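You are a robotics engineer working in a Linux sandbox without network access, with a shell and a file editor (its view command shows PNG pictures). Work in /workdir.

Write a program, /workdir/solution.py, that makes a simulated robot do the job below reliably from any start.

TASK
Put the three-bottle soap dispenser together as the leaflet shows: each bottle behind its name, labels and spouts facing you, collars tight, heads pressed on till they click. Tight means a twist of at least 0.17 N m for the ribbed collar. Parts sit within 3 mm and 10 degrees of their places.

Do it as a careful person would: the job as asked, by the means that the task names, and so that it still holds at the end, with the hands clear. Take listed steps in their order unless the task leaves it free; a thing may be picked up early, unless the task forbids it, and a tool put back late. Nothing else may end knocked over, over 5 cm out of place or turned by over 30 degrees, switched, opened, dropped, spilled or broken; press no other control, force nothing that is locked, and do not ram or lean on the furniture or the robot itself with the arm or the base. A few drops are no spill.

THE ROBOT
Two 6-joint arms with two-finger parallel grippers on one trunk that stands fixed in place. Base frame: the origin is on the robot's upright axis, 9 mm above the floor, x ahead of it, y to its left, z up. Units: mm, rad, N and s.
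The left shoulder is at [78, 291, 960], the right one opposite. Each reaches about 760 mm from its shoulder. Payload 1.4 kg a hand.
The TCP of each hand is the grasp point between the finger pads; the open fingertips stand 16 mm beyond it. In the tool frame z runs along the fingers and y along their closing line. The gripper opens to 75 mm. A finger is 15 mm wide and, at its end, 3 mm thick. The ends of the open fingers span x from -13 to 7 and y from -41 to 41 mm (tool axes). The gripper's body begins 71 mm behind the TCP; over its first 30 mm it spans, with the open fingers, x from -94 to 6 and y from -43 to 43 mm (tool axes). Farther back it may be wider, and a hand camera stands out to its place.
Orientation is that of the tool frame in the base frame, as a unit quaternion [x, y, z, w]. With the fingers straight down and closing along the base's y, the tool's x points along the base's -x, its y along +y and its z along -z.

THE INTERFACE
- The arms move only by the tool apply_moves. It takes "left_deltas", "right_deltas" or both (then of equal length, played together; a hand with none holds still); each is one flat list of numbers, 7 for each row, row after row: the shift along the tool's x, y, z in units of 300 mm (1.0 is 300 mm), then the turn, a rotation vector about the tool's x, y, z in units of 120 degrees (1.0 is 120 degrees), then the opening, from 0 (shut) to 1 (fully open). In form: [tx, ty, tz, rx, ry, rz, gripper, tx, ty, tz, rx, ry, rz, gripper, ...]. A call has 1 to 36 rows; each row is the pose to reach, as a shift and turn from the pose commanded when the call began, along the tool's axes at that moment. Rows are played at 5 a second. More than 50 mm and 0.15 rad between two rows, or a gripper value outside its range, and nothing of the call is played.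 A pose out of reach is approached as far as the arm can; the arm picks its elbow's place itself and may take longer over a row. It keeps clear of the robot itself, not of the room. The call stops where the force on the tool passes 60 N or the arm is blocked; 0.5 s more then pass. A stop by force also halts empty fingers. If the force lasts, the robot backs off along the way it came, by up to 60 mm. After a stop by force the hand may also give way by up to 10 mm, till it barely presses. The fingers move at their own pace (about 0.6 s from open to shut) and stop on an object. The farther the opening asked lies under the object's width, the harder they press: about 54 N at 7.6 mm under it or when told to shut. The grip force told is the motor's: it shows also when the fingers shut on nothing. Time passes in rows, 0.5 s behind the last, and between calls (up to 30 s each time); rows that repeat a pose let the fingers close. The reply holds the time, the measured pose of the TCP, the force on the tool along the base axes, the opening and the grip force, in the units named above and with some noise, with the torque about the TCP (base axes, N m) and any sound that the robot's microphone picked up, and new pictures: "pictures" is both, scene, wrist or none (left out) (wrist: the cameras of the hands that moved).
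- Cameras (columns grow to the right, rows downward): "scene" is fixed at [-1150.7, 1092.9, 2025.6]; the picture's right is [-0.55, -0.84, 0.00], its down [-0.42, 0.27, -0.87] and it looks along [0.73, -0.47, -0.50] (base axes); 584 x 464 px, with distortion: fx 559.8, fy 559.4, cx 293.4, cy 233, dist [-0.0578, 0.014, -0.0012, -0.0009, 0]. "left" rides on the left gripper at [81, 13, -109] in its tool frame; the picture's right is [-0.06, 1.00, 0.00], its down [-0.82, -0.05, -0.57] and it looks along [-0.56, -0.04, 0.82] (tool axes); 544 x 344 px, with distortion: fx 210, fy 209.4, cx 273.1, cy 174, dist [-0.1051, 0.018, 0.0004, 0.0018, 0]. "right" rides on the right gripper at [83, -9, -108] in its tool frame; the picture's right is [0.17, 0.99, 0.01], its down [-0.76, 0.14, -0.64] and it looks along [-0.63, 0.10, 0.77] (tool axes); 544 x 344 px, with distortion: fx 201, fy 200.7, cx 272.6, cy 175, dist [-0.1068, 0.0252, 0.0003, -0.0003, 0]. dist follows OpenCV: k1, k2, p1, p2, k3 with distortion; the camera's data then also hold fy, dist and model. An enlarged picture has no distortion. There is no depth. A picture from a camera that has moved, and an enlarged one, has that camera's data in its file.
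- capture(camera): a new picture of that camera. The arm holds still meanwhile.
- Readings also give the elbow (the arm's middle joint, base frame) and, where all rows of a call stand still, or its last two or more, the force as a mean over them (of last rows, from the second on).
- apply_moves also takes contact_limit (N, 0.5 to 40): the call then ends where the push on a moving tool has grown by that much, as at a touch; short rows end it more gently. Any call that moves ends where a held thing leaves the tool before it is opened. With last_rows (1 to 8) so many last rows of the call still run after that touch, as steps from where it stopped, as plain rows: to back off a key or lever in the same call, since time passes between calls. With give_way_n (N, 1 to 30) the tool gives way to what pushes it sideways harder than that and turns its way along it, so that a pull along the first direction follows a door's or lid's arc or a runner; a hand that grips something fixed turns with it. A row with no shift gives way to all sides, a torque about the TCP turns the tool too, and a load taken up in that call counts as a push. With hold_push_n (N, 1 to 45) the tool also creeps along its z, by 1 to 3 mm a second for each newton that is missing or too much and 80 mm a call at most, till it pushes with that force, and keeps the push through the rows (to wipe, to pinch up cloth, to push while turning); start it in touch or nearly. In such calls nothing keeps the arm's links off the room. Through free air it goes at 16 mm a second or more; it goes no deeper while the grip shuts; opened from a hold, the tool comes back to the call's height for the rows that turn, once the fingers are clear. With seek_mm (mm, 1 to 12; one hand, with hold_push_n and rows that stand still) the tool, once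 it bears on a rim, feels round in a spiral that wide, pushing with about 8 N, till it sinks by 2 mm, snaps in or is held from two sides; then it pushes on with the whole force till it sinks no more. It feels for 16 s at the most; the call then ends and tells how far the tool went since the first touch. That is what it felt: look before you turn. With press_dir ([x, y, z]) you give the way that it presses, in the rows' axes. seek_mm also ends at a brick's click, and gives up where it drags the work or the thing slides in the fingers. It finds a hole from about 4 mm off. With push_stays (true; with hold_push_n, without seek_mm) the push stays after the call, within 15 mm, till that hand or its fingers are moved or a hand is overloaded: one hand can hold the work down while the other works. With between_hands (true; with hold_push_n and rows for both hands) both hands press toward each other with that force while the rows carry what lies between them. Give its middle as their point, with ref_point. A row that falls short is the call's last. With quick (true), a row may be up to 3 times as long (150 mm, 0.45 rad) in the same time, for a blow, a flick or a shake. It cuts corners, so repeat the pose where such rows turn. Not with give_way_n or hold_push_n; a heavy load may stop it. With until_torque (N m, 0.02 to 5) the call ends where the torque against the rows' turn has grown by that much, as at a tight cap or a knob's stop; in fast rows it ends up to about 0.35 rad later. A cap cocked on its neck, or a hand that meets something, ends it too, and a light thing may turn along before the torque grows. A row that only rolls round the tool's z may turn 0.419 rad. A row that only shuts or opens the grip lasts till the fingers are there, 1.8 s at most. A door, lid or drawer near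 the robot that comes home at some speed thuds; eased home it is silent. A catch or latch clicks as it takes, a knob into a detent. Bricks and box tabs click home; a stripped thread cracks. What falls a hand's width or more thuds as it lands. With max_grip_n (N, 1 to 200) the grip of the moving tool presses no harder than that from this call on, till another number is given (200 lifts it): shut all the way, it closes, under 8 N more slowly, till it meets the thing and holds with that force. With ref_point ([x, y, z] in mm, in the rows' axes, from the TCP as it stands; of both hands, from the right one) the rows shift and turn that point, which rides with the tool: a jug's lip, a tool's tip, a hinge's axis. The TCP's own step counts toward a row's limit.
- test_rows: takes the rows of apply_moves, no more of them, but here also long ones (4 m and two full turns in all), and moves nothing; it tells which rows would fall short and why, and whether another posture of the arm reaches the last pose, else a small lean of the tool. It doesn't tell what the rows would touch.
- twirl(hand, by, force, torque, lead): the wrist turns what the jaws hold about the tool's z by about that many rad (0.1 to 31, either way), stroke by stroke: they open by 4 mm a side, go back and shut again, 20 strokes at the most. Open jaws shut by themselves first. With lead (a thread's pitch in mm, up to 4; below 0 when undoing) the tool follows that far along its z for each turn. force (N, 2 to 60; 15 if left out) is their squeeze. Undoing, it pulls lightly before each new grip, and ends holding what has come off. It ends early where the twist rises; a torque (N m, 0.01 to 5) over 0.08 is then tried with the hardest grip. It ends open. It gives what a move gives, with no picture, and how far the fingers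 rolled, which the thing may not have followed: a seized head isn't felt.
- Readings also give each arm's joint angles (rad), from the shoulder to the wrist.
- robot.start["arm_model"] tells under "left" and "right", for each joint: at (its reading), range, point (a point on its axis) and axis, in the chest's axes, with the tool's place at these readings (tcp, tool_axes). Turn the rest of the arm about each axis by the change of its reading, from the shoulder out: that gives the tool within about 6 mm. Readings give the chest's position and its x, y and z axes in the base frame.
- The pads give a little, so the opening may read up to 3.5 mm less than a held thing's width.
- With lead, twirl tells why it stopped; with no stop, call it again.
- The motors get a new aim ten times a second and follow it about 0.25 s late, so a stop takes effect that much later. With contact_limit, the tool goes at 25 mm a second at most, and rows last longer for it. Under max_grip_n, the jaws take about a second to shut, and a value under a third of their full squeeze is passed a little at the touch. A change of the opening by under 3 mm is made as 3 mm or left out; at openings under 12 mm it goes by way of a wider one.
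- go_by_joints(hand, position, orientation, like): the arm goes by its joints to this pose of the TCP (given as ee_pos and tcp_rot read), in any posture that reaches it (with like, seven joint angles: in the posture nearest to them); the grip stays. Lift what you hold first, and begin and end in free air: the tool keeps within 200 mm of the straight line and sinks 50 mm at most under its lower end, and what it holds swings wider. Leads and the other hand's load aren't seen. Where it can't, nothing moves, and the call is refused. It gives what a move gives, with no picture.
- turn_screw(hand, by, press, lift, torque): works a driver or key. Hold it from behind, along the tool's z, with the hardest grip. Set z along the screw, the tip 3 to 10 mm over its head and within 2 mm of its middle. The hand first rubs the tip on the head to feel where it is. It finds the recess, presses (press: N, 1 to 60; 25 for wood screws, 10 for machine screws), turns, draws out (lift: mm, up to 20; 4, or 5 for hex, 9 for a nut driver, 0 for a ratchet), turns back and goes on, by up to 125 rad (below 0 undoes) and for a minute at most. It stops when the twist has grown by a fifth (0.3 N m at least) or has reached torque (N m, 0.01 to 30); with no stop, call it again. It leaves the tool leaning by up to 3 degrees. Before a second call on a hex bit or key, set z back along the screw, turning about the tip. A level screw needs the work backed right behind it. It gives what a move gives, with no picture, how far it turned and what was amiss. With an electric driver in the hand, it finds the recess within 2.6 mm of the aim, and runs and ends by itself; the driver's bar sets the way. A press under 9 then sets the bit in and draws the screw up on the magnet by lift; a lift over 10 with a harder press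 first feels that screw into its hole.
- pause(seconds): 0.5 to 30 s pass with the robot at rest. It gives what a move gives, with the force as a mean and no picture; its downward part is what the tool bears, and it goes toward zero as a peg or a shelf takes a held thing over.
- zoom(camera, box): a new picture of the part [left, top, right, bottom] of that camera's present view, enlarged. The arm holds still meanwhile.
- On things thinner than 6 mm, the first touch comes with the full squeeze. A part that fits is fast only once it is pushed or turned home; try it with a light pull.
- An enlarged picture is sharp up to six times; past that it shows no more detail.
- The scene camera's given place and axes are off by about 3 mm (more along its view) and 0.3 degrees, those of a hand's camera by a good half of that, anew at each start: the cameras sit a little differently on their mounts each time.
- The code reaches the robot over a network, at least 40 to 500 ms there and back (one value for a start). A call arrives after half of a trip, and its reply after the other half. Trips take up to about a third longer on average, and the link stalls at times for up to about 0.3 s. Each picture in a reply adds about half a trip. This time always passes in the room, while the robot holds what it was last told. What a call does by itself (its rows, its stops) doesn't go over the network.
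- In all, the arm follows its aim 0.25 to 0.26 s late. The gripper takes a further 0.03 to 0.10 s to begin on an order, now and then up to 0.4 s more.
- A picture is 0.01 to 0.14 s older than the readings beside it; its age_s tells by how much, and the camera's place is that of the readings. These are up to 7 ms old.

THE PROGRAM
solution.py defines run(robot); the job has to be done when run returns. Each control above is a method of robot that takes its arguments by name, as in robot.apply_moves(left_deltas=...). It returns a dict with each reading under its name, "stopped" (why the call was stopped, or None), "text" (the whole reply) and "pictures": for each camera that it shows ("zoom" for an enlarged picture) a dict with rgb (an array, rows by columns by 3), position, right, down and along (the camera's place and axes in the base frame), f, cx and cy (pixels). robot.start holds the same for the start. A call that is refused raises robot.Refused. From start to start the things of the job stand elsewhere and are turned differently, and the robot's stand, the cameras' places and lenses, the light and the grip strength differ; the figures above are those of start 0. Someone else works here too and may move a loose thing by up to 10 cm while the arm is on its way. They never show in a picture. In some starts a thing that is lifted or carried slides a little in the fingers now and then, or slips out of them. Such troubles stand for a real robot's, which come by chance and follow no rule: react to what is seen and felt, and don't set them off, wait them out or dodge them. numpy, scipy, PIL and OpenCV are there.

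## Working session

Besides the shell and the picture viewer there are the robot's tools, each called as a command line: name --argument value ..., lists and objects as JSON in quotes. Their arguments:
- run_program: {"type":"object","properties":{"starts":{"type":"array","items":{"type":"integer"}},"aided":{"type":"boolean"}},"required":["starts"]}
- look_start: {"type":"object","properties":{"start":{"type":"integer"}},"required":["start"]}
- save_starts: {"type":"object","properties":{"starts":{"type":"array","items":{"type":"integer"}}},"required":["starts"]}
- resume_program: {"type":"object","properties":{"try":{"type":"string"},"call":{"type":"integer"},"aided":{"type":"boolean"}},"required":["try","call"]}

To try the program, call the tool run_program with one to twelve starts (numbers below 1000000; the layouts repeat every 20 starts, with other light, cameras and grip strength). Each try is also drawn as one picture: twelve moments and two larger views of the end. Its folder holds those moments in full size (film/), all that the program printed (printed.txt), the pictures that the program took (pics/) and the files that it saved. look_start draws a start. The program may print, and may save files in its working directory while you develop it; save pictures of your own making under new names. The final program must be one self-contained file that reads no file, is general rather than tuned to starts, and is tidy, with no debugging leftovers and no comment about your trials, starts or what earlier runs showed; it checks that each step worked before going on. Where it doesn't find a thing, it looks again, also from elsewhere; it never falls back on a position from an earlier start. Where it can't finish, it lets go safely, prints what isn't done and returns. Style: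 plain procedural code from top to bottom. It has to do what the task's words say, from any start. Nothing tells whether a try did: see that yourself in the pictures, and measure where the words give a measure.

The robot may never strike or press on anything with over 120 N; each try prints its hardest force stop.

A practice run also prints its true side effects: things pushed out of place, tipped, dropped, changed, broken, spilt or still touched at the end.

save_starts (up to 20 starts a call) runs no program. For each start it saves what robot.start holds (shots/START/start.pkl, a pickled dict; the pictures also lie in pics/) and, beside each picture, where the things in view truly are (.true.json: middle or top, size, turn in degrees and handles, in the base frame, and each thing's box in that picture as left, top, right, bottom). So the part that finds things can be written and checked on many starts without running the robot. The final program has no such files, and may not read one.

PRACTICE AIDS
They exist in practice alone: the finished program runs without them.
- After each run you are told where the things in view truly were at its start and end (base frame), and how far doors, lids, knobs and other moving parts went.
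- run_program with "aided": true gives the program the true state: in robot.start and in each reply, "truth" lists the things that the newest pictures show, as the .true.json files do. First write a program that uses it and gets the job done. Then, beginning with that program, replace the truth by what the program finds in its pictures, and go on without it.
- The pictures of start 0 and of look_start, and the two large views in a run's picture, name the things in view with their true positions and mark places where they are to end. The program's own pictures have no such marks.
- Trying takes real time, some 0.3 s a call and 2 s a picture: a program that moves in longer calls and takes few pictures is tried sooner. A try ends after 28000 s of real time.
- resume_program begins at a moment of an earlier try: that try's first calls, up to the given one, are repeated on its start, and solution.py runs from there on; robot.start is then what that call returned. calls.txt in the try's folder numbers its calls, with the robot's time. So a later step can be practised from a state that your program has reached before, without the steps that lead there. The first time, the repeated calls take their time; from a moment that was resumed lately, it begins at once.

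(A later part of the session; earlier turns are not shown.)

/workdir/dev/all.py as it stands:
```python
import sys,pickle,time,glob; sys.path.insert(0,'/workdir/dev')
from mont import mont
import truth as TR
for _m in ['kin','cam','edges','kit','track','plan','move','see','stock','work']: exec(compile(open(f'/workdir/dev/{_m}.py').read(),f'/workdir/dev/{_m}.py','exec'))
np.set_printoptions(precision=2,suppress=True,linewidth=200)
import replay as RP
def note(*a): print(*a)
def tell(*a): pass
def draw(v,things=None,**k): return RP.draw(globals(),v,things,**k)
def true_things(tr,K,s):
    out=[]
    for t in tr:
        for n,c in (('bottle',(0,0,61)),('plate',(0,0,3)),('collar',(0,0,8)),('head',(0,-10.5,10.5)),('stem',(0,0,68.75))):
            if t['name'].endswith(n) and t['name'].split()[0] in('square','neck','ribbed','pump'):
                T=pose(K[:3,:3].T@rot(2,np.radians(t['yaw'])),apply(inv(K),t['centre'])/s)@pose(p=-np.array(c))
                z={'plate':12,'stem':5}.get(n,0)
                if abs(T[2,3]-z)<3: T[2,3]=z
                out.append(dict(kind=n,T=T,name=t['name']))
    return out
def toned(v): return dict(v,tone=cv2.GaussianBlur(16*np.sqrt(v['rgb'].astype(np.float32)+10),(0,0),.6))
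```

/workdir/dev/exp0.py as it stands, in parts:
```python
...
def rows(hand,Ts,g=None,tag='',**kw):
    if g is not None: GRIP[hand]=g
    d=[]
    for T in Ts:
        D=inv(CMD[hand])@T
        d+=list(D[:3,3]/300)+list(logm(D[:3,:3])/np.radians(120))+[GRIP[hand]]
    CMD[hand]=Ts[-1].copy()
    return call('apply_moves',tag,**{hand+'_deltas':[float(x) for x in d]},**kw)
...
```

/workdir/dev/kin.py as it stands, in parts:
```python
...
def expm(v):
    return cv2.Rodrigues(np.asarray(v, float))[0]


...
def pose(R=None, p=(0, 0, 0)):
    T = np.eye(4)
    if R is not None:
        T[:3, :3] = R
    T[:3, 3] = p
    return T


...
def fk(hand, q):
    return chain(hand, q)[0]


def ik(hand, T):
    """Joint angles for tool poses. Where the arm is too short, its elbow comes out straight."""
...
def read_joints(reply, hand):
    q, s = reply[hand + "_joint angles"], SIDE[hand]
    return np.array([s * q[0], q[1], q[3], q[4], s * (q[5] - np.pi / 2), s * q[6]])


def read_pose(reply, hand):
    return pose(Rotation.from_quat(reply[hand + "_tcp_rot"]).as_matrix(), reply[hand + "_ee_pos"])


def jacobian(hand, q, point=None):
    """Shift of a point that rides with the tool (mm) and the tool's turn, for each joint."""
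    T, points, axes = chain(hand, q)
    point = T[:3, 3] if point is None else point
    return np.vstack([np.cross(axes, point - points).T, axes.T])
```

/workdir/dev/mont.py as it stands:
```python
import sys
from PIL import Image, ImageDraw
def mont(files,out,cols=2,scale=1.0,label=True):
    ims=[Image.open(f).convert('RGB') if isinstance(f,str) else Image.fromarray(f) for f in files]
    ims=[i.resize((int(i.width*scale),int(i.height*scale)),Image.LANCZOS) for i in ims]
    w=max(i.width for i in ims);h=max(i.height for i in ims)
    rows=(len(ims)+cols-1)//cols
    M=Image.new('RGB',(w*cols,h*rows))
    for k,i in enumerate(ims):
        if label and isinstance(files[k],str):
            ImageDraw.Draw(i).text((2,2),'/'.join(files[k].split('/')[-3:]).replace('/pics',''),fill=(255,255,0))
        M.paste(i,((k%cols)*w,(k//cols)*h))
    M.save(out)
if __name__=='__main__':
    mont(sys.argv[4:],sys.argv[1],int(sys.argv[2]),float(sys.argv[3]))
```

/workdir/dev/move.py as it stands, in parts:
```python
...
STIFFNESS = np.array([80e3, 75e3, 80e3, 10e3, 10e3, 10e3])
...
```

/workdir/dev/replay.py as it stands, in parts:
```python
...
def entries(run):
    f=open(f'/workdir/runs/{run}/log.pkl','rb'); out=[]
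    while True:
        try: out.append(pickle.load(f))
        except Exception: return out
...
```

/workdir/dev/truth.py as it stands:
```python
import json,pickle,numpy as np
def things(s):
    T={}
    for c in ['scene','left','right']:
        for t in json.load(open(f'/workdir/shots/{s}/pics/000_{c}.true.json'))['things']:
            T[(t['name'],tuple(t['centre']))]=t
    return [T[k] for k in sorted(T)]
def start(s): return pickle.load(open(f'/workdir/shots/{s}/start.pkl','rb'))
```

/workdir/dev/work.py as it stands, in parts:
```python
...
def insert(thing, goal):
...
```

```bash
cd /workdir && cat > tmp/k.py <<'E'
import sys; sys.path.insert(0,'dev')
from all import *
from replay import entries
L=entries('014_start106')
for i in (217,218,219,220,221):
    n,k,r=L[i]
    print(i,n,{a:b for a,b in k.items() if 'deltas' not in a}, r.get('time_s'))
    if 'right_deltas' in k:
        d=np.array(k['right_deltas']).reshape(-1,7)*[300,300,300,120,120,120,1]
        if i==220: print(d)
        print(r['right_ee_pos'],read_joints(r,'right'),r['right_ft_force'],r['right_gripper_width'], r['text'][-200:] if i==220 else '')
E
python3 tmp/k.py; rm -f tmp/a.png; python3 dev/replay.py 014_start106 212-213 216-217
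```

```text
217 zoom {'camera': 'right', 'box': [83, 0, 431, 219]} None
218 apply_moves {} 374.4
[667.6, -117.8, 870.1] [ 0.31  0.84  1.52 -0.38  0.08  0.09] [-0.1, 0.5, -1.3] 36.2 
219 apply_moves {'max_grip_n': 200} 375.8
[669.3, -116.4, 874.7] [ 0.31  0.83  1.52 -0.39  0.08  0.09] [1.2, 0.4, -1.8] 12.5 
220 apply_moves {} 378.9
[[ -22.27    2.33   -4.35   -0.22   -1.47    0.17    0.  ]
 [ -31.07    2.75   -8.28   -0.22   -1.47    0.17    0.  ]
 [ -39.86    3.18  -12.22   -0.22   -1.47    0.17    0.  ]
 [ -48.64    3.61  -16.16   -0.22   -1.47    0.17    0.  ]
 [ -57.43    4.03  -20.1    -0.22   -1.48    0.17    0.  ]
 [ -66.21    4.45  -24.04   -0.22   -1.48    0.17    0.  ]
 [ -74.98    4.88  -27.99   -0.22   -1.48    0.17    0.  ]
 [ -83.75    5.3   -31.94   -0.22   -1.48    0.17    0.  ]
 [ -92.52    5.72  -35.89   -0.22   -1.49    0.17    0.  ]
 [-101.28    6.14  -39.84   -0.22   -1.49    0.17    0.  ]
 [-110.03    6.56  -43.8    -0.22   -1.49    0.17    0.  ]
 [-118.78    6.98  -47.76   -0.22   -1.49    0.17    0.  ]
 [-127.52    7.4   -51.72   -0.22   -1.49    0.17    0.  ]]
[669.2, -118.8, 995.6] [0.3  0.66 1.31 0.   0.08 0.09] [0.7, -0.1, -2.7] 12.5 ]
right_elbow: [233.9, -245.1, 1168.0]
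right joints allow a turn about the tool's z of: [1.92, -2.094]
chest position: [0.0, 0.1, 959.8]
chest axes: [[1.0, 0.0, 0.0], [0.0, 1.0, 0.0], [0.0, 0.0, 1.0]]
221 apply_moves {} 384.0
[493.2, 168.4, 1019.8] [0.89 0.67 1.2  0.09 0.3  0.17] [3.5, 3.0, 1.1] 12.5 
```

View /workdir/tmp/a.png

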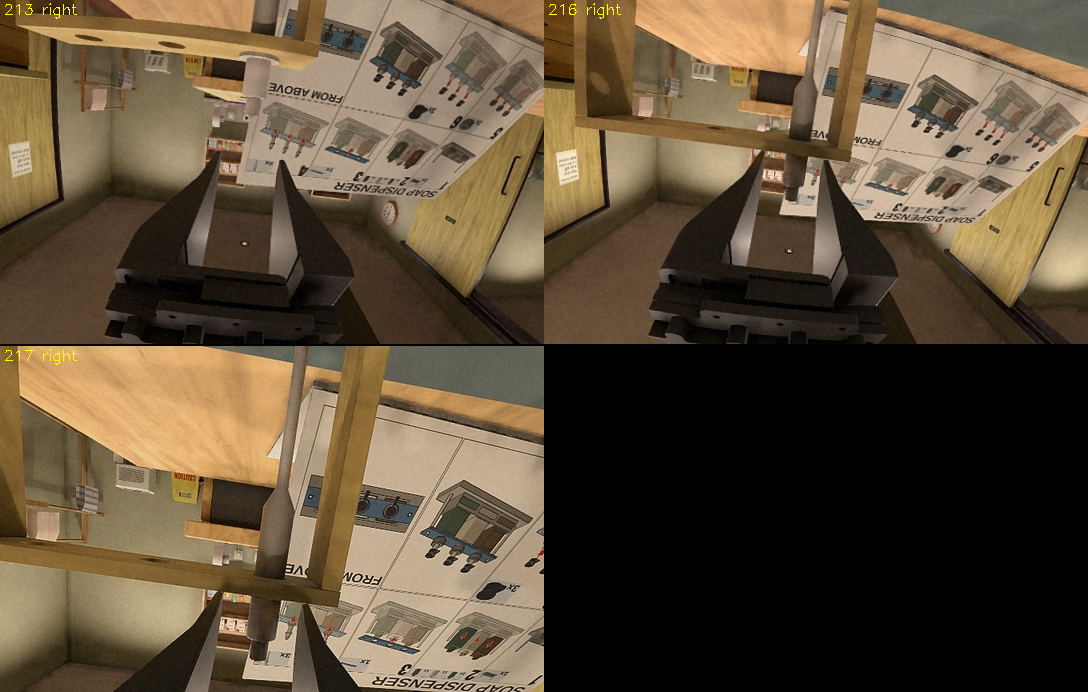

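```bash
cd /workdir && cat > tmp/k.py <<'E'
import sys; sys.path.insert(0,'dev')
from all import *
from replay import entries
L=entries('014_start106')
for i in list(range(395,405))+[413,414,415]:
    n,k,r=L[i]
    if 'right_deltas' in k:
        q=read_joints(r,'right'); J=jacobian('right',q); w=np.r_[r['right_ft_force'],np.array(r['right_ft_torque'])*1000]
        print(i,q,r['right_ft_force'],r['right_ft_torque'],r['right_gripper_width'],'tau',J.T@w/1000)
E
python3 tmp/k.py; sed -n '/683 1542s/,$p' runs/014_start109/notes.txt | cut -c1-170 | grep -v -E "again|miss"| head -70
```

```text
395 [ 0.51  0.61  1.74 -0.24 -0.43 -0.17] [-0.2, 0.9, -0.4] [-0.03, 0.04, 0.01] 47.5 tau [ 0.49  0.25  0.13  0.08 -0.11  0.04]
396 [ 0.4   0.91  1.12  0.53 -0.99 -0.84] [-5.6, -2.1, -1.6] [0.03, -0.03, 0.01] 47.5 tau [ 0.87  1.23  1.87  1.15 -0.28  0.21]
399 [ 0.4   0.91  1.13  0.54 -0.99 -0.83] [4.3, 0.7, -1.7] [0.0, 0.02, 0.08] 47.5 tau [-0.99  0.62 -0.43 -0.6   0.52 -0.21]
400 [ 0.39  0.9   1.14  0.54 -1.   -0.83] [2.0, 0.3, 0.3] [-0.05, -0.07, 0.02] 32.4 tau [-0.49 -0.34 -0.6  -0.42  0.21 -0.16]
401 [ 0.39  0.9   1.14  0.54 -1.   -0.83] [5.9, 0.6, 3.1] [0.04, -0.1, 0.08] 32.4 tau [-1.55 -2.16 -2.45 -1.36  0.21 -0.37]
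402 [ 0.39  0.9   1.14  0.54 -0.99 -0.82] [3.3, 1.3, 2.8] [-0.01, -0.21, 0.06] 32.4 tau [-0.41 -1.93 -1.93 -1.04 -0.01 -0.35]
403 [ 0.39  0.9   1.14  0.54 -0.99 -0.82] [3.4, 1.9, 3.7] [0.01, -0.17, 0.07] 32.4 tau [-0.15 -2.4  -2.27 -1.13 -0.17 -0.32]
404 [ 0.39  0.9   1.14  0.54 -0.99 -0.82] [0.6, 0.7, 4.1] [0.02, -0.19, 0.1] 32.4 tau [ 0.23 -2.41 -1.7  -0.65 -0.43 -0.23]
413 [ 0.39  0.9   1.14  0.53 -1.   -0.83] [-2.3, -1.0, 0.3] [-0.14, -0.15, -0.06] 32.4 tau [ 0.22 -0.06  0.41  0.34 -0.    0.  ]
414 [ 0.39  0.9   1.15  0.53 -1.   -0.82] [2.3, -0.2, -0.8] [0.03, 0.04, 0.04] 42.2 tau [-0.8   0.3  -0.2  -0.28  0.28 -0.09]
415 [ 0.39  0.9   1.14  0.55 -1.   -0.83] [-2.3, -0.5, -0.3] [0.03, -0.02, 0.02] 32.9 tau [ 0.53  0.3   0.61  0.41 -0.19  0.07]
[683 1542s 146c 45.4m]   press 15 [-0.83 -0.09  6.23 -0.47  0.05  0.19] 23.7
[684 1546s 146c 45.6m]   press 21 [-0.09 -1.09  5.67 -0.27 -0.02 -0.06] 23.7
[685 1549s 146c 45.9m]   press 28 [ 0.23 -1.5   5.12 -0.48 -0.19  0.16] 23.7
[686 1552s 146c 46.1m] TEXT apply_moves ['heard: snap']
[686 1552s 146c 46.1m]   press 36 [-1.1  -1.15  0.58 -0.48  0.35 -0.06] 23.7
[693 1556s 147c 46.3m] CONFIRM head [-0.13 -1.58  0.28  0.41  0.04 -0.54] quality 0.82
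[693 1556s 147c 46.3m]       true pump head [ 67.03   0.23 158.19   0.  ] tilt 0 ERR [-0.04 -0.85  0.02] -0.5
[693 1556s 147c 46.3m] CHECKPOINT STEP middle head
[693 1556s 148c 46.3m] PLAN head left cost 0.69 lean 0.1 True [283.68 -99.64  -0.05   0.    -0.01   5.91] [  0.   0. 158.   0.   0.   0.]
[702 1578s 148c 46.7m]   closed 24.4 54.8 [-0.24 -0.59  0.24  0.07 -0.16 -0.12]
[708 1586s 150c 47.1m]   grip [-0.43  0.57  0.66 -0.33 -0.73 -0.43] cam [ 0.07 -0.02  0.62  0.23 -0.15  0.04] [[23, 39], [76, 130], [0, 3], [34, 45]] 5 True
[708 1586s 150c 47.1m]       true pump head [  0.28   0.39 185.95  12.  ] tilt 1 ERR [-1.68 -0.78 -0.79] -12.4
[708 1586s 150c 47.1m]   stem [ -0.56   0.33 160.96] quality 0.78
[708 1586s 150c 47.1m]       true pump stem [ -0.88   0.53  31.02 -65.  ] tilt 0 ERR [ 0.54  0.18 -0.06] 
[709 1592s 150c 47.3m]   hover [ 1.12  0.55 -1.23 -0.01  0.   -0.11]
[710 1595s 150c 47.4m]   hover [ 0.6  -1.12 -1.15 -0.3   0.18 -0.06]
[711 1598s 150c 47.6m]   hover [-0.27 -1.47 -0.5  -0.37  0.21 -0.13]
[712 1600s 150c 47.7m]   down 169.6 [ 0.35  0.03 -1.93 -0.1  -0.09  0.04] [-0.2  0.4  2.2]
[713 1604s 150c 48.0m]   felt 169.6 [ 0.43  0.13 -2.26 -0.08  0.15  0.15] [1.1 0.2 1.6]
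[714 1607s 150c 48.2m]   hover [-0.31 -0.25 14.13  0.11  0.1  -0.14]
[715 1609s 150c 48.3m]   down 169.6 [ 0.33 -0.02 -2.87  0.02 -0.13  0.  ] [2.1 0.6 5. ]
[716 1612s 150c 48.5m]   press 6 [ 0.18  0.29  9.05  0.17 -0.07  0.12] 23.7
[717 1615s 150c 48.7m]   press 10 [ 0.22  0.72  9.44 -0.1   0.02 -0.07] 23.7
[719 1619s 150c 48.9m]   hover [ 0.28  0.09 -0.25 -0.08  0.04 -0.2 ]
[720 1621s 150c 49.0m]   down 169.6 [-0.13  0.76 -2.62  0.13 -0.15  0.28] [0.1 0.6 2.6]
[721 1624s 150c 49.1m]   press 15 [ 0.33 -0.02  6.18 -0.48  0.02  0.12] 23.7
[722 1627s 150c 49.3m]   press 21 [-0.13 -0.39  5.35 -0.32  0.14 -0.1 ] 23.7
[723 1630s 150c 49.5m] TEXT apply_moves ['heard: snap']
[723 1630s 150c 49.5m]   press 28 [ 0.25 -0.22  0.91 -0.51  0.16  0.08] 23.7
[730 1635s 151c 49.7m] CONFIRM head [-0.07 -0.35  0.27  0.3  -0.21 -0.5 ] quality 0.66
[730 1635s 151c 49.7m]       true pump head [ -1.31  -0.   158.18  13.  ] tilt 0 ERR [-1.82 -0.34  0.04] -13.5
[730 1635s 151c 49.7m] CHECKPOINT STEP left head
[730 1635s 151c 49.7m] PLAN head left cost 0.87 lean 0.1 True [ 220.71 -117.03   -0.03   -0.      0.01 -116.26] [-68.   0. 158.   0.   0.   0.]
[739 1657s 152c 50.0m]   closed 24.6 54.8 [ 0.3  -0.13 -0.1   0.2  -0.    0.05]
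[745 1667s 153c 50.4m]   grip [-0.72  0.15  0.45  0.14 -0.2   0.18] cam [-0.11 -0.07  0.51  0.16  0.08  0.04] [[27, 41], [117, 142], [1, 1], [29, 30]] 1 True
[745 1667s 153c 50.4m]       true pump head [-66.32  -0.04 184.9    0.  ] tilt 0 ERR [ 0.66 -0.51  0.01] 0.2
[745 1667s 153c 50.4m]   stem [-68.24   0.12 161.15] quality 0.70
[745 1667s 153c 50.4m]       true pump stem [-69.14   0.75  31.01  87.  ] tilt 0 ERR [0.86 0.24 0.15] 
[746 1672s 153c 50.6m]   hover [-0.36  0.33  0.42  0.02 -0.12  0.19]
[747 1674s 153c 50.7m]   down 169.6 [-0.17 -1.05 -2.39 -0.12  0.   -0.05] [0.6 1.5 5. ]
[748 1679s 153c 51.0m]   felt 169.6 [ 0.45 -0.01 -2.13  0.23 -0.   -0.18] [0.5 1.1 2.6]
[749 1682s 153c 51.1m]   hover [-0.12 -1.02 13.92 -0.05 -0.13  0.15]
[750 1684s 153c 51.2m]   down 169.6 [-0.23 -0.16 -2.93 -0.19  0.13 -0.22] [ 0.  -0.3  4.6]
[751 1687s 153c 51.4m]   press 6 [-0.25 -0.13  9.27  0.1   0.   -0.04] 23.9
[753 1690s 153c 51.7m]   hover [-0.    0.11 -0.16 -0.02 -0.1  -0.11]
[754 1692s 153c 51.8m]   down 169.6 [ 0.03 -0.09 -2.49  0.02 -0.02  0.17] [0.8 0.8 4.6]
[755 1697s 153c 52.1m]   felt 169.6 [ 0.11 -0.14 -2.04 -0.12  0.27 -0.02] [2.5 2.5 4.9]
[756 1700s 154c 52.2m]   hover [ 0.65 -1.15 14.48 -0.06 -0.1  -0.04]
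[757 1702s 154c 52.3m]   down 169.6 [-0.04  0.45 -0.92 -0.03  0.12 -0.03] [2.7 1.7 8.4]
[758 1706s 154c 52.6m]   felt 169.6 [-0.16 -0.31 -2.1  -0.24  0.01 -0.19] [-1.3 -0.3  0.4]
[763 1709s 154c 52.9m]   grip [ 0.05  0.02 -0.06  0.04 -0.22  0.75] cam [-0.01  0.04  0.49  0.22  0.03  0.  ] [[30, 42], [143, 174], [2, 2], [35, 35]] 1 True
[763 1709s 154c 52.9m]       true pump head [-68.27   1.02 173.59   1.  ] tilt 0 ERR [ 0.16 -0.04 -0.53] -0.0
[764 1714s 154c 53.1m]   hover [-0.14 -1.37 17.05 -0.26  0.18  0.23]
[765 1716s 154c 53.2m]   down 169.6 [ 0.01 -0.29 -2.52 -0.32  0.04 -0.34] [2.4 1.7 6.2]
[766 1720s 154c 53.4m]   press 10 [ 0.23  0.13  9.66 -0.08  0.07 -0.2 ] 23.9
[768 1723s 154c 53.6m]   hover [-0.6   0.56  0.82  0.29  0.1  -0.1 ]
[769 1725s 154c 53.7m]   down 169.6 [-0.11  1.35 -0.89  0.28  0.02  0.11] [1.6 1.  5.9]
[770 1732s 154c 54.1m]   felt 169.6 [-0.59  1.06 -0.46  0.18  0.07 -0.01] [0.6 0.3 2. ]
[771 1735s 155c 54.3m]   hover [ 0.07  0.76 13.89 -0.04  0.02 -0.04]
[772 1737s 155c 54.4m]   down 169.6 [-0.45  0.54 -0.27  0.4  -0.03  0.01] [5.2 4.  5. ]
[773 1742s 155c 54.7m]   felt 169.6 [-1.03 -2.36 -0.61 -0.6   0.3   0.05] [-1.9 -0.6  0.8]
[778 1745s 155c 54.9m]   grip [ 0.02  0.02  0.01 -0.01 -0.06  0.57] cam [-0.06 -0.02  0.37  0.13  0.04  0.03] [[27, 41], [146, 176], [2, 2], [32, 34]] 1 True
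[778 1745s 155c 54.9m]       true pump head [-68.8    0.14 172.56   1.  ] tilt 0 ERR [ 0.68 -0.28 -0.04] -0.4
[779 1750s 155c 55.1m]   hover [-0.38 -0.3  18.11 -0.05  0.06 -0.18]
[780 1752s 155c 55.2m]   down 169.6 [-0.04  0.34 -2.83 -0.12 -0.18  0.08] [0.4 0.4 4. ]
[781 1755s 155c 55.4m]   press 15 [-0.63  0.99  6.73 -0.09  0.1   0.05] 23.7
[782 1758s 155c 55.5m]   press 21 [-0.7  -0.17  5.77 -0.23  0.05  0.01] 23.7
[783 1762s 156c 55.7m]   press 28 [-0.5  -0.18  5.26 -0.22  0.1  -0.04] 23.7
[784 1765s 156c 55.9m]   press 36 [-0.39 -0.33  5.02 -0.13  0.03 -0.03] 23.7
[785 1768s 156c 56.1m] TEXT apply_moves ['heard: snap']
```

```bash
cd /workdir && cat > tmp/j.py <<'E'
import sys,glob,os; sys.path.insert(0,'dev')
from replay import *
for run in sorted(glob.glob('runs/'+sys.argv[1]+'_*')):
    L=entries(os.path.basename(run)); last={}
    for i,(n,k,r) in enumerate(L):
        if 'left_ee_pos' in r: ee=[np.array(r[h+'_ee_pos']) for h in ('left','right')]; w=[r[h+'_gripper_width'] for h in('left','right')]
        for t in r.get('truth') or []:
            nm=t['name']
            if nm in ('ribbed collar','pump head','pump stem') or 'centre' not in t: continue
            c=np.array(t['centre'])
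            if nm in last and np.linalg.norm(c-last[nm][0])>6 and abs(c[2]-last[nm][0][2])<3 and c[2]<830:
                print(run,last[nm][1],i,r.get('time_s'),nm,last[nm][0],c,last[nm][2],t['yaw'],'dist to hands',[round(np.linalg.norm(e-c)) for e in ee],w)
            last[nm]=(c,i,t.get('yaw'))
E
python3 tmp/j.py '01[34]' | cut -c1-220
```

```text
runs/014_start105 149 150 304.1 neck plate [510. 589. 760.] [513. 583. 760.] 117.0 117.0 dist to hands [35, 613] [39.4, 75.0]
runs/014_start106 219 220 378.9 square conditioner bottle [509. 102. 826.] [503.  99. 826.] -78.0 -79.0 dist to hands [372, 322] [74.9, 12.5]
runs/014_start106 219 220 378.9 square body soap bottle [524.  36. 826.] [517.  33. 826.] -78.0 -78.0 dist to hands [416, 274] [74.9, 12.5]
runs/014_start106 219 220 378.9 dispenser holder [509. 102. 816.] [503.  99. 816.] -77.0 -78.0 dist to hands [379, 328] [74.9, 12.5]
runs/014_start106 219 220 378.9 dispenser kit board [509. 102. 802.] [503.  99. 802.] -77.0 -78.0 dist to hands [389, 335] [74.9, 12.5]
runs/014_start111 217 218 488.2 neck plate [651. 307. 757.] [649. 299. 759.] -105.0 -106.0 dist to hands [38, 689] [38.8, 75.0]
```

```bash
cd /workdir && cat > tmp/k.py <<'E'
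import sys; sys.path.insert(0,'dev')
from all import *
from replay import entries
L=entries('014_start106'); h='right'
Tc=read_pose(L[0][2],h); rows=[]
for i,(n,k,r) in enumerate(L):
    if h+'_deltas' in k:
        d=np.array(k[h+'_deltas']).reshape(-1,7)[-1]
        Tc=Tc@pose(expm(d[3:6]*np.radians(120)),d[:3]*300)
        q=ik(h,read_pose(r,h)); J=jacobian(h,q); w=np.r_[r[h+'_ft_force'],np.array(r[h+'_ft_torque'])*1000]
        rows.append((i,q,ik(h,Tc)-q,-J.T@w/1000,w,J,r[h+'_gripper_width']))
for i,q,e,t,w,J,g in rows:
    if 394<=i<=415: print(i,g,e*1000,t,'pred w',-np.linalg.solve(J.T,STIFFNESS*e)/[1,1,1,1e3,1e3,1e3],w/[1,1,1,1e3,1e3,1e3])
E=np.array([b[2]-a[2] for a,b in zip(rows,rows[1:]) if np.abs(a[1]-b[1]).max()<.03]); T=np.array([b[3]-a[3] for a,b in zip(rows,rows[1:]) if np.abs(a[1]-b[1]).max()<.03])
print(len(E)); print(np.linalg.lstsq(E,T,rcond=None)[0].T)
print(L[405][2]['text'])
E
python3 tmp/k.py
```

```text
394 32.6 [ 0.19 -2.63 -1.87 -2.2   5.33 -3.06] [-0.16 -0.26 -0.55 -0.29  0.1  -0.02] pred w [-0.08 -0.14 -0.51  0.13 -0.02  0.03] [-1.4  -0.7  -0.3   0.   -0.01  0.02]
395 47.5 [ 0.69 -2.4  -1.76 -2.65  5.75 -2.77] [-0.49 -0.25 -0.13 -0.08  0.11 -0.04] pred w [-0.02 -0.23 -0.45  0.13 -0.01  0.04] [-0.2   0.9  -0.4  -0.03  0.04  0.01]
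396 47.5 [ -2.74  -3.04 -13.56   9.1    0.33  -2.9 ] [-0.86 -1.24 -1.88 -1.15  0.28 -0.21] pred w [-9.07 -1.23 -2.78  1.39 -1.46 -2.17] [-5.6  -2.1  -1.6   0.03 -0.03  0.01]
399 47.5 [ -2.65   0.55 -24.53  11.33   1.78  -1.87] [ 0.99 -0.62  0.42  0.6  -0.52  0.21] pred w [-17.93  -3.23  -4.33   2.55  -2.86  -4.12] [ 4.3   0.7  -1.7   0.    0.02  0.08]
400 32.4 [ -0.56   2.19 -29.16   6.75  13.2   -4.65] [ 0.49  0.34  0.6   0.42 -0.21  0.16] pred w [-21.3   -4.31  -4.78   3.08  -3.28  -4.88] [ 2.    0.3   0.3  -0.05 -0.07  0.02]
401 32.4 [-5.91 19.53 -2.3  35.28 49.66 10.93] [ 1.55  2.16  2.45  1.36 -0.21  0.37] pred w [-10.11  -1.44   0.16   1.54  -1.64  -2.13] [ 5.9   0.6   3.1   0.04 -0.1   0.08]
402 32.4 [-7.06 17.4   4.92 28.72 55.98 17.18] [0.41 1.93 1.93 1.04 0.01 0.35] pred w [-4.04 -0.36  1.35  0.7  -0.66 -0.58] [ 3.3   1.3   2.8  -0.01 -0.21  0.06]
403 32.4 [-7.09 19.34  0.11 34.04 57.66 16.88] [0.15 2.4  2.27 1.13 0.17 0.32] pred w [-8.26 -1.16  0.58  1.3  -1.34 -1.57] [ 3.4   1.9   3.7   0.01 -0.17  0.07]
404 32.4 [-7.75 18.31  3.47 29.45 54.44 16.76] [-0.23  2.42  1.7   0.65  0.43  0.23] pred w [-5.44 -0.53  1.17  0.84 -0.88 -0.89] [ 0.6   0.7   4.1   0.02 -0.19  0.1 ]
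405 32.4 [-7.72 18.4   3.44 29.72 55.33 17.08] [0.54 3.2  2.76 1.29 0.22 0.38] pred w [-5.49 -0.56  1.16  0.86 -0.89 -0.9 ] [ 3.6   1.2   5.1   0.01 -0.24  0.07]
406 32.4 [-7.72 18.4   3.44 29.72 55.33 17.08] [ 0.77  2.24  2.22  1.17 -0.08  0.39] pred w [-5.49 -0.56  1.16  0.86 -0.89 -0.9 ] [ 4.    1.    3.3  -0.05 -0.23  0.06]
407 32.4 [-7.72 18.4   3.44 29.72 55.33 17.08] [0.77 2.54 2.46 1.24 0.04 0.32] pred w [-5.49 -0.56  1.16  0.86 -0.89 -0.9 ] [ 4.3   1.3   3.9   0.02 -0.15  0.02]
408 32.4 [-7.31 17.3   4.88 28.65 57.25 17.2 ] [0.85 2.2  2.11 1.09 0.02 0.34] pred w [-4.04 -0.33  1.34  0.7  -0.65 -0.57] [ 3.7   0.6   3.3   0.05 -0.18  0.07]
409 32.4 [-7.2  17.53  4.68 28.52 56.85 17.63] [-0.54  2.43  1.56  0.53  0.54  0.18] pred w [-4.24 -0.41  1.33  0.72 -0.69 -0.6 ] [-0.3   0.8   4.2   0.04 -0.2   0.07]
410 32.4 [-7.33 17.49  4.75 28.57 56.84 17.59] [-0.2   2.43  1.73  0.67  0.43  0.2 ] pred w [-4.19 -0.38  1.33  0.71 -0.68 -0.59] [ 0.7   0.8   4.1   0.05 -0.18  0.06]
411 32.4 [-7.33 17.49  4.75 28.57 56.84 17.59] [-0.4   1.39  0.96  0.38  0.32  0.16] pred w [-4.19 -0.38  1.33  0.71 -0.68 -0.59] [ 0.    0.7   2.3   0.04 -0.15  0.08]
412 32.4 [-7.33 17.49  4.75 28.57 56.84 17.59] [-0.19  1.79  1.18  0.41  0.39  0.14] pred w [-4.19 -0.38  1.33  0.71 -0.68 -0.59] [ 0.1   0.3   3.1   0.06 -0.12  0.08]
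413 32.4 [ -1.95  -1.74 -11.92   6.36   8.82   1.35] [-0.22  0.06 -0.41 -0.34  0.   -0.  ] pred w [-8.   -1.31 -2.26  1.24 -1.26 -1.83] [-2.3  -1.    0.3  -0.14 -0.15 -0.06]
414 42.2 [ -2.58   1.   -18.44  13.3    5.87  -3.35] [ 0.8  -0.3   0.2   0.28 -0.28  0.09] pred w [-13.79  -2.15  -3.27   2.02  -2.18  -3.26] [ 2.3  -0.2  -0.8   0.03  0.04  0.04]
415 32.9 [ -2.15  -0.24 -12.5   -4.48   7.03   0.96] [-0.53 -0.3  -0.61 -0.41  0.19 -0.07] pred w [-8.39 -1.65 -1.9   1.11 -1.26 -1.78] [-2.3  -0.5  -0.3   0.03 -0.02  0.02]
1410
[[ 89.09   3.53 -15.77  13.32  -5.51   6.76]
 [ 72.68  31.69  25.95  12.54  23.66 -37.94]
 [102.65 -37.07  29.47  40.46  34.42 -56.65]
 [ 54.29 -33.19  15.12  27.41  19.45 -38.28]
 [-45.48  -0.47   3.1   -7.16   9.81  -5.55]
 [ 18.36  -0.88  -3.39   4.19   0.09   7.94]]
time_s: 774.4
left_ee_pos: [250.8, 191.7, 1093.6]
left_tcp_rot: [0.238, 0.884, -0.127, 0.381]
left_ft_force: [-0.9, -0.2, -2.1]
left_mean force: [-0.49, -0.34, -2.04]
left_ft_torque: [0.02, -0.05, 0.0]
left_gripper_width: 74.9
left_finger_force: 0.0
left_joint angles: [0.447, -0.681, 0.0, 1.976, 1.025, 1.471, -0.035]
left_elbow: [-72.0, 362.9, 1164.9]
right_ee_pos: [521.4, 22.8, 886.9]
right_tcp_rot: [-0.591, 0.618, 0.395, 0.336]
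right_ft_force: [3.6, 1.2, 5.1]
right_mean force: [4.78, 1.16, 3.27]
right_ft_torque: [0.01, -0.24, 0.07]
right_gripper_width: 32.4
right_finger_force: 52.4
right_joint angles: [0.393, 0.902, 0.0, 1.141, 0.536, 0.576, -0.824]
right_elbow: [270.1, -213.0, 1124.0]
right joints allow a turn about the tool's z of: [2.967, -1.222]
chest position: [-0.1, 0.1, 959.8]
chest axes: [[1.0, 0.0, 0.0001], [0.0, 1.0, 0.0], [-0.0001, 0.0, 1.0]]
```

```bash
cd /workdir && cat > tmp/k.py <<'E'
import sys; sys.path.insert(0,'dev')
from all import *
from replay import entries
for run,h in (('014_start106','right'),('014_start109','left'),('014_start117','left'),('014_start100','left'),('014_start103','left')):
    L=entries(run)
    Tc=read_pose(L[0][2],h); rows=[]
    for i,(n,k,r) in enumerate(L):
        if h+'_deltas' in k:
            D=np.array(k[h+'_deltas']).reshape(-1,7); d=D[-1]
            q=read_joints(r,h); J=jacobian(h,q); w=np.r_[r.get(h+'_mean force',r[h+'_ft_force']),np.array(r[h+'_ft_torque'])*1000]
            R=fk(h,q)[:3,:3]
            rows.append((i,q,np.linalg.solve(J,np.r_[R@d[:3]*300,R@d[3:6]*np.radians(120)]),-J.T@w/1000,w,J,r[h+'_gripper_width']))
    P=[(a,b) for a,b in zip(rows,rows[1:]) if np.abs(a[1]-b[1]).max()<.05]
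    E=np.array([b[2]-(b[1]-a[1]) for a,b in P]); T=np.array([b[3]-a[3] for a,b in P])
    out=[]
    for j in range(6):
        m=np.abs(E[:,j])>np.percentile(np.abs(E[:,j]),85)
        out.append((E[m,j]@T[m,j]/(E[m,j]@E[m,j]), np.corrcoef(E[m,j],T[m,j])[0,1],np.abs(E[m,j]).mean()*1000))
    print(run,len(E)); print(np.array(out).T)
E
python3 tmp/k.py
```

```text
014_start106 1419
[[16.18 54.3  72.44 17.44  3.31 11.71]
 [-0.    0.79  0.65  0.6   0.39  0.8 ]
 [ 3.32 21.68 18.39 40.57 50.67 25.43]]
014_start109 290
[[-6.05 50.74 88.51  3.77  9.77  3.41]
 [-0.15  0.75  0.85  0.02  0.5   0.29]
 [ 4.2  19.49 19.37 15.68  9.51 14.13]]
014_start117 189
[[31.81 60.37 98.02 14.82 11.58  6.11]
 [ 0.42  0.78  0.92  0.33  0.62  0.58]
 [ 4.75 18.56 19.12 15.58 10.12 16.21]]
014_start100 39
[[-32.69  57.35  50.57  54.01  -6.53  12.5 ]
 [ -0.07   0.89   0.3    0.48  -0.16   0.51]
 [  3.12  21.95  13.56   8.56   4.38   5.34]]
014_start103 50
[[-56.26  69.81  75.68  11.2   -2.21   6.04]
 [ -0.63   0.97   0.51   0.41  -0.18   0.25]
 [  3.53  26.88  15.4   19.78   5.35   4.79]]
```

```bash
cd /workdir && cat > tmp/k.py <<'E'
import sys,re; sys.path.insert(0,'dev')
from all import *
from replay import entries
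for run,h in (('014_start106','right'),):
    L=entries(run)
    W=[int(l[1:].split()[0]) for l in open(f'runs/{run}/notes.txt') if ' wrench ' in l]
    ends=[i for i in W if i+1 not in W]
    def tau(i):
        r=L[i][2]; q=read_joints(r,h); J=jacobian(h,q); w=np.r_[r.get(h+'_mean force',r[h+'_ft_force']),np.array(r[h+'_ft_torque'])*1000]
        return q,-J.T@w/1000,J,w/[1,1,1,1e3,1e3,1e3]
    A=[];B=[];C=[];D=[];F=[]
    for i in ends[:-1]:
        q,_,J,_=tau(i); d=np.array(L[i+1][1][h+'_deltas'])[-7:]; R=fk(h,q)[:3,:3]
        de=np.linalg.solve(J,np.r_[R@d[:3]*300,R@d[3:6]*np.radians(120)])-(tau(i+1)[0]-q)
        A.append(de*1000); B.append(tau(i+1)[1]-np.mean([tau(k)[1] for k in range(i-8,i+1)],0)); C.append(np.mean([tau(k)[3] for k in range(i-8,i+1)],0)); D.append(tau(i+1)[3]); F.append((tau(i+1)[0]-q)*1000)
    print(len(A),np.mean(A,0),np.mean(B,0),np.std(B,0)/len(A)**.5,np.mean(B,0)/np.mean(A,0)*1000); print(np.mean(C,0),np.std(C,0),np.mean(D,0),np.std(D,0),np.mean(F,0))
E
python3 tmp/k.py
```

```text
70 [  2.71 -27.81  -0.78 -29.54 -50.18 -17.62] [ 0.5  -1.31 -0.61 -0.08 -0.49 -0.04] [0.13 0.08 0.15 0.1  0.05 0.03] [185.57  47.22 778.02   2.71   9.81   2.5 ]
[-1.78 -0.2   2.83  0.09 -0.19  0.08] [2.96 0.77 0.56 0.05 0.05 0.02] [-0.44 -0.18  0.4  -0.03 -0.11  0.01] [3.97 1.   0.68 0.09 0.07 0.04] [ 1.23 -1.29  0.24 -1.44 -5.87 -2.23]
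```

```bash
cd /workdir && grep -E " stroke " runs/014_start106/notes.txt | sed -n '12,60p' | cut -c1-140; grep -E " stroke | wrench" runs/014_start109/notes.txt | sed -n '1,40p' | cut -c1-140
```

```text
[393 757s 91c 27.2m]   stroke 2.85 [-0.65 -4.28 -0.14] 32.6 10.4 [-0.04, 0.06, 0.07] [34.57  8.71]
[416 788s 93c 28.3m]   stroke 2.95 [-1.07 -6.35 -3.59] 32.9 12.8 [-0.06, 0.05, 0.16] [40.18  3.18]
[439 820s 95c 29.4m]   stroke 3.06 [-0.77 -4.37 -0.19] 33.1 15.7 [-0.12, 0.08, 0.17] [37.48 10.25]
[462 850s 96c 30.6m]   stroke 3.16 [-1.32 -5.82  1.85] 33.4 20.3 [0.03, 0.13, 0.12] [44.81 -2.34]
[484 879s 98c 31.6m]   stroke 3.26 [-1.77 -4.44  3.5 ] 33.1 25.2 [-0.15, -0.1, 0.16] [41.22  5.15]
[506 907s 100c 32.5m]   stroke 3.36 [-3.22 -5.7   0.18] 32.6 28.7 [0.04, 0.01, 0.11] [34.39 -2.38]
[528 936s 102c 33.6m]   stroke 3.46 [-0.9 -5.2 -0.6] 32.4 31.2 [-0.04, 0.09, 0.13] [40.82 -1.59]
[551 967s 104c 34.7m]   stroke 3.56 [-0.52 -4.83  2.2 ] 32.6 36.5 [-0.19, 0.15, 0.12] [45.16  5.96]
[573 996s 106c 35.9m]   stroke 3.67 [-2.64 -5.04  0.57] 32.9 41.6 [-0.18, 0.01, 0.81] [67.93 45.78]
[596 1026s 108c 37.1m]   stroke 3.77 [-7.01 -1.92 -3.35] 32.9 52.9 [-0.07, 0.17, 1.3] [77.22 65.07]
[618 1055s 110c 38.2m]   stroke 3.87 [-7.75 -1.23  0.05] 32.9 52.6 [-0.05, 0.09, 1.31] [86.26 71.78]
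[641 1085s 112c 39.5m]   stroke 3.97 [-7.51 -4.09 -2.23] 32.9 52.2 [-0.07, 0.08, 1.25] [91.46 74.03]
[654 1112s 115c 40.5m]   stroke 4.07 [-6.15 -2.67 13.32] 12.7 12.4 [-0.09, 0.06, 0.18] [48.57 -1.83]
[677 1143s 116c 42.2m]   stroke 4.18 [-3.7  -6.32 -6.34] 33.4 17.5 [-0.11, -0.05, 0.54] [45.96 35.71]
[700 1174s 118c 43.8m]   stroke 4.28 [-3.86 -6.48 -4.16] 33.6 18.6 [-0.01, 0.02, 0.65] [61.46 42.97]
[723 1205s 120c 45.4m]   stroke 4.38 [-6.32 -1.34 -1.03] 32.9 24.5 [-0.1, 0.07, 0.62] [49.23 33.47]
[746 1236s 122c 47.1m]   stroke 4.48 [-5.67 -1.14 -1.  ] 32.9 25.7 [-0.08, 0.03, 0.64] [52.85 36.82]
[768 1264s 124c 48.8m]   stroke 4.58 [-6.43 -2.17 -1.19] 32.9 29.1 [-0.1, -0.03, 0.69] [56.02 38.99]
[791 1294s 125c 50.8m]   stroke 4.69 [-6.56 -1.84 -2.76] 32.9 29.8 [-0.01, 0.17, 0.69] [56.25 40.98]
[813 1322s 127c 52.3m]   stroke 4.79 [-6.6  -2.37 -0.86] 32.9 36.1 [-0.08, 0.07, 0.81] [74.22 49.95]
[835 1350s 129c 53.9m]   stroke 4.89 [-7.15 -2.07 -1.8 ] 32.9 40.7 [-0.08, 0.16, 0.91] [67.22 50.73]
[857 1378s 130c 55.5m]   stroke 4.99 [-7.94 -3.01 -1.27] 32.9 52.6 [0.01, 0.07, 1.18] [84.5  72.09]
[879 1406s 132c 57.0m]   stroke 5.09 [-7.99 -3.09 -1.6 ] 32.9 52.2 [-0.03, 0.01, 1.35] [88.6  69.07]
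[901 1434s 133c 58.5m]   stroke 5.19 [-8.04 -2.89 -0.55] 32.6 53.5 [-0.06, 0.37, 1.56] [99.75 74.32]
[923 1462s 135c 60.0m]   stroke 5.30 [-7.93 -2.94 -1.19] 32.6 51.9 [-0.17, 0.2, 1.48] [100.22  75.34]
[946 1493s 137c 61.7m]   stroke 5.40 [-7.49 -3.11 -1.08] 32.9 52.8 [-0.1, 0.14, 1.32] [95.27 72.45]
[968 1521s 139c 63.5m]   stroke 5.50 [-6.47 -4.46 -0.02] 32.9 52.9 [-0.01, 0.07, 1.26] [100.47  71.88]
[990 1550s 140c 64.9m]   stroke 5.60 [-7.69 -3.26 -1.57] 32.6 51.9 [-0.07, 0.18, 1.32] [98.42 75.99]
[1012 1578s 142c 66.5m]   stroke 5.70 [-7.78 -2.56 -2.24] 32.6 52.9 [-0.15, 0.16, 1.21] [84.44 67.29]
[1034 1606s 144c 68.1m]   stroke 5.81 [-8.5  -1.26  0.12] 32.4 53.2 [-0.12, 0.13, 1.31] [76.88 62.19]
[1057 1637s 146c 69.6m]   stroke 5.91 [-7.22 -3.22  2.39] 32.9 52.6 [-0.05, 0.01, 1.41] [95.22 72.61]
[1080 1667s 148c 71.0m]   stroke 6.01 [-8.52 -1.75  0.32] 32.6 52.9 [-0.1, 0.05, 1.21] [86.35 68.34]
[1102 1695s 149c 72.4m]   stroke 6.11 [-8.25 -1.88 -0.21] 32.6 53.3 [-0.07, 0.07, 1.19] [88.98 67.1 ]
[1115 1722s 151c 73.4m]   stroke 6.21 [-5.09 -0.07 13.28] 12.7 13.6 [-0.08, 0.04, 0.12] [56.12  5.07]
[1138 1753s 153c 75.1m]   stroke 6.32 [-4.02 -5.31 -5.25] 33.4 17.2 [-0.03, 0.03, 0.59] [48.71 35.83]
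[1161 1784s 155c 76.8m]   stroke 6.42 [-2.92 -6.59 -6.49] 33.6 20.6 [0.01, 0.05, 0.74] [60.28 45.73]
[1183 1813s 156c 78.3m]   stroke 6.52 [-6.18 -1.04 -0.73] 32.9 23.5 [-0.01, 0.12, 0.59] [51.18 36.08]
[1206 1844s 158c 79.7m]   stroke 6.62 [-4.09 -5.42  0.12] 33.1 28.6 [-0.08, 0.05, 0.74] [65.28 42.9 ]
[1229 1874s 160c 81.2m]   stroke 6.72 [-6.51 -1.31 -3.06] 32.9 28.9 [-0.04, 0.1, 0.72] [44.31 38.56]
[1252 1905s 162c 83.2m]   stroke 6.82 [-5.92 -3.68  1.42] 33.1 32.4 [-0.07, 0.06, 0.82] [67.32 44.33]
[1274 1934s 164c 84.7m]   stroke 6.93 [-7.23 -1.38  0.38] 32.9 34.8 [-0.1, 0.15, 0.84] [60.59 46.48]
[1296 1962s 165c 86.3m]   stroke 7.03 [-7.6  -1.73 -0.26] 32.9 40.3 [-0.05, -0.01, 0.92] [68.32 53.04]
[1318 1990s 167c 87.8m]   stroke 7.13 [-8.08 -1.93 -0.93] 32.6 52.9 [-0.06, 0.28, 1.52] [85.93 72.51]
[1340 2019s 169c 89.3m]   stroke 7.23 [-8.19 -1.91 -0.59] 32.6 53.1 [-0.04, 0.28, 1.49] [84.28 76.13]
[1363 2049s 170c 90.9m]   stroke 7.33 [-8.63 -1.61 -0.05] 32.6 52.7 [0.02, 0.07, 1.16] [79.08 66.84]
[1386 2080s 172c 92.6m]   stroke 7.44 [-7.98 -1.91  2.4 ] 32.9 53.2 [-0.1, 0.1, 1.24] [88.16 70.94]
[1409 2111s 174c 94.2m]   stroke 7.54 [-8.03 -2.13 -0.85] 32.9 52.8 [-0.03, 0.15, 1.33] [79.51 71.02]
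[1431 2140s 176c 95.9m]   stroke 7.64 [-7.67 -2.08 -0.08] 32.9 52.2 [-0.07, 0.17, 1.47] [93.25 72.37]
[1453 2168s 178c 97.5m]   stroke 7.74 [-6.92 -2.83 -1.04] 32.9 53.2 [-0.13, 0.1, 1.31] [88.68 66.99]
[326 669s 120c 18.9m]   stroke 0.56 [ 0.31 -1.21 -0.24] 32.7 10.1 [-0.01, -0.07, 0.12] [-1.57 13.08]
[332 690s 120c 19.7m]   stroke 1.11 [ 0.16 -0.61  0.63] 32.4 15.6 [0.01, -0.08, 0.09] [-1.85 10.53]
[340 712s 121c 20.5m]   stroke 1.67 [ 0.43 -0.28  0.48] 32.0 16.0 [0.02, -0.07, 0.06] [-2.13  9.05]
[347 736s 121c 21.2m]   stroke 2.22 [ 0.92 -0.84 -0.7 ] 32.7 15.0 [-0.05, -0.11, 0.08] [-4.78 10.05]
[355 754s 121c 21.7m]   stroke 2.41 [ 1.53 -0.57 -0.02] 32.2 15.8 [0.04, 0.01, 0.11] [-6.22 10.17]
[356 757s 121c 21.9m]   stroke 2.59 [ 0.97 -1.95 -0.24] 32.2 15.4 [-0.02, -0.05, 0.06] [0.2  8.81]
[357 760s 121c 22.1m]   stroke 2.78 [ 0.02 -1.69  0.12] 32.2 15.6 [-0.02, -0.06, 0.1] [-1.49  9.41]
[363 777s 121c 22.5m]   stroke 2.96 [ 0.86 -0.53 -0.55] 32.2 16.1 [0.09, 0.06, 0.1] [1.92 7.09]
[364 780s 121c 22.7m]   stroke 3.15 [ 0.76 -0.7   0.1 ] 32.2 16.4 [0.09, -0.11, 0.13] [ 2.14 11.  ]
[365 782s 121c 22.9m]   stroke 3.33 [ 0.05 -0.49 -0.03] 32.2 15.5 [-0.02, -0.15, 0.02] [-3.    6.87]
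[373 800s 122c 23.3m]   stroke 3.52 [ 1.49  0.39 -0.97] 32.7 15.3 [0.07, 0.07, 0.12] [-4.25  7.83]
[374 803s 122c 23.5m]   stroke 3.70 [-2.71 -3.42 -1.18] 32.9 15.0 [0.07, -0.06, 0.34] [10.8  42.35]
[382 819s 122c 23.9m]   wrench [  0.23  -0.54  -0.49  -1.59   0.6  -14.39] twist -0.32 32.0 [-4.02 10.17  9.07  1.28 -7.99 28.56]
[383 820s 122c 23.9m]   wrench [ 0.47 -0.24 -0.05 -0.05  0.07 -3.33] twist -0.40 32.0 [-3.61 11.59  9.1   0.22 -7.84 40.07]
[384 822s 122c 24.0m]   wrench [ 0.03 -0.07  0.11  0.03 -0.1  -0.12] twist -0.39 32.0 [-5.12 12.19  9.   -0.31 -7.81 41.78]
[425 906s 127c 25.7m]   stroke 0.53 [ 0.38  0.28 -0.14] 32.4 10.2 [0.1, -0.09, 0.07] [5.98 2.68]
[431 925s 127c 26.2m]   stroke 1.06 [ 0.46 -0.86  0.89] 32.7 15.6 [0.13, -0.11, 0.08] [2.67 7.19]
[440 949s 128c 26.7m]   stroke 1.58 [ 0.29 -0.66 -0.37] 32.0 15.5 [0.11, -0.06, 0.09] [2.6  5.16]
[446 970s 128c 27.2m]   stroke 2.11 [ 0.5  -0.81 -0.12] 32.4 8.5 [0.13, -0.09, 0.11] [1.3  5.79]
[454 991s 129c 27.6m]   stroke 2.64 [-0.29 -1.   -0.31] 32.7 16.0 [0.11, -0.06, 0.06] [2.75 9.14]
[461 1010s 129c 28.0m]   stroke 2.81 [-0.1   0.2  -1.05] 32.2 15.6 [0.09, 0.09, 0.09] [5.09 9.88]
[462 1013s 129c 28.1m]   stroke 2.99 [ 0.41  0.19 -0.59] 32.2 15.3 [0.1, 0.06, 0.09] [6.58 8.64]
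[463 1016s 129c 28.2m]   stroke 3.17 [ 0.66 -0.4  -0.68] 32.2 15.7 [0.08, -0.1, 0.1] [4.75 7.14]
[471 1033s 129c 28.6m]   stroke 3.34 [ 0.07  0.16 -0.42] 32.2 15.3 [-0.01, -0.08, 0.09] [0.3  6.83]
[472 1036s 129c 28.7m]   stroke 3.52 [ 0.21 -0.86 -0.08] 32.2 15.2 [0.03, -0.02, 0.11] [3.79 4.06]
[473 1039s 129c 28.9m]   stroke 3.69 [-0.01 -0.81 -0.94] 32.2 9.9 [-0.03, -0.12, 0.28] [ 2.61 28.24]
[481 1054s 130c 29.2m]   wrench [  0.47  -0.62  -0.43  -0.38   1.94 -12.95] twist -0.25 32.2 [-2.28 10.59  7.77  2.35 -6.07 31.83]
[482 1056s 130c 29.2m]   wrench [ 0.09 -0.02  0.02  0.03 -0.05 -2.42] twist -0.30 32.2 [-4.95 10.75  9.23  0.77 -7.67 39.73]
[483 1057s 130c 29.3m]   wrench [0. 0. 0. 0. 0. 0.] twist -0.32 32.2 [-5.25 10.85  9.04  0.59 -7.58 41.87]
[524 1142s 134c 30.9m]   stroke 0.53 [-0.33 -1.87  1.44] 32.2 9.0 [-0.03, 0.01, 0.07] [ 9.81 13.9 ]
[530 1162s 135c 31.4m]   stroke 1.06 [-0.69 -2.1   1.15] 32.2 15.6 [0.13, 0.0, 0.08] [4.03 4.39]
[538 1183s 135c 31.9m]   stroke 1.58 [-1.07 -1.24 -0.09] 32.9 8.1 [0.05, 0.02, 0.07] [3.19 7.16]
[545 1206s 135c 32.3m]   stroke 2.11 [ 0.12 -0.58  0.7 ] 32.2 15.2 [0.05, -0.09, 0.09] [ 6.29 13.37]
[553 1228s 135c 32.8m]   stroke 2.64 [-1.46 -1.72 -1.21] 32.2 16.5 [0.15, -0.13, 0.1] [6.8  6.63]
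[559 1244s 135c 33.2m]   stroke 2.81 [ 0.7  -0.87 -0.06] 32.7 12.9 [0.01, 0.02, 0.11] [-1.7   7.82]
[560 1247s 135c 33.3m]   stroke 2.99 [-0.95 -2.14 -0.07] 32.7 13.2 [0.15, 0.02, 0.1] [9.31 7.34]
[561 1250s 136c 33.4m]   stroke 3.17 [-1.45 -1.01 -0.16] 32.7 13.1 [0.03, -0.04, -0.02] [9.87 3.67]
[569 1268s 136c 33.8m]   stroke 3.34 [-0.65 -0.65 -1.21] 32.2 15.8 [-0.01, 0.18, 0.07] [7.79 9.49]
[570 1270s 136c 33.9m]   stroke 3.52 [-1.31 -0.17 -0.74] 32.2 16.0 [0.15, -0.04, 0.11] [10.39  1.53]
[571 1273s 136c 34.1m]   stroke 3.69 [-2.8  -1.14 -1.17] 32.4 10.1 [0.04, -0.08, 0.43] [ 8.19 40.2 ]
```

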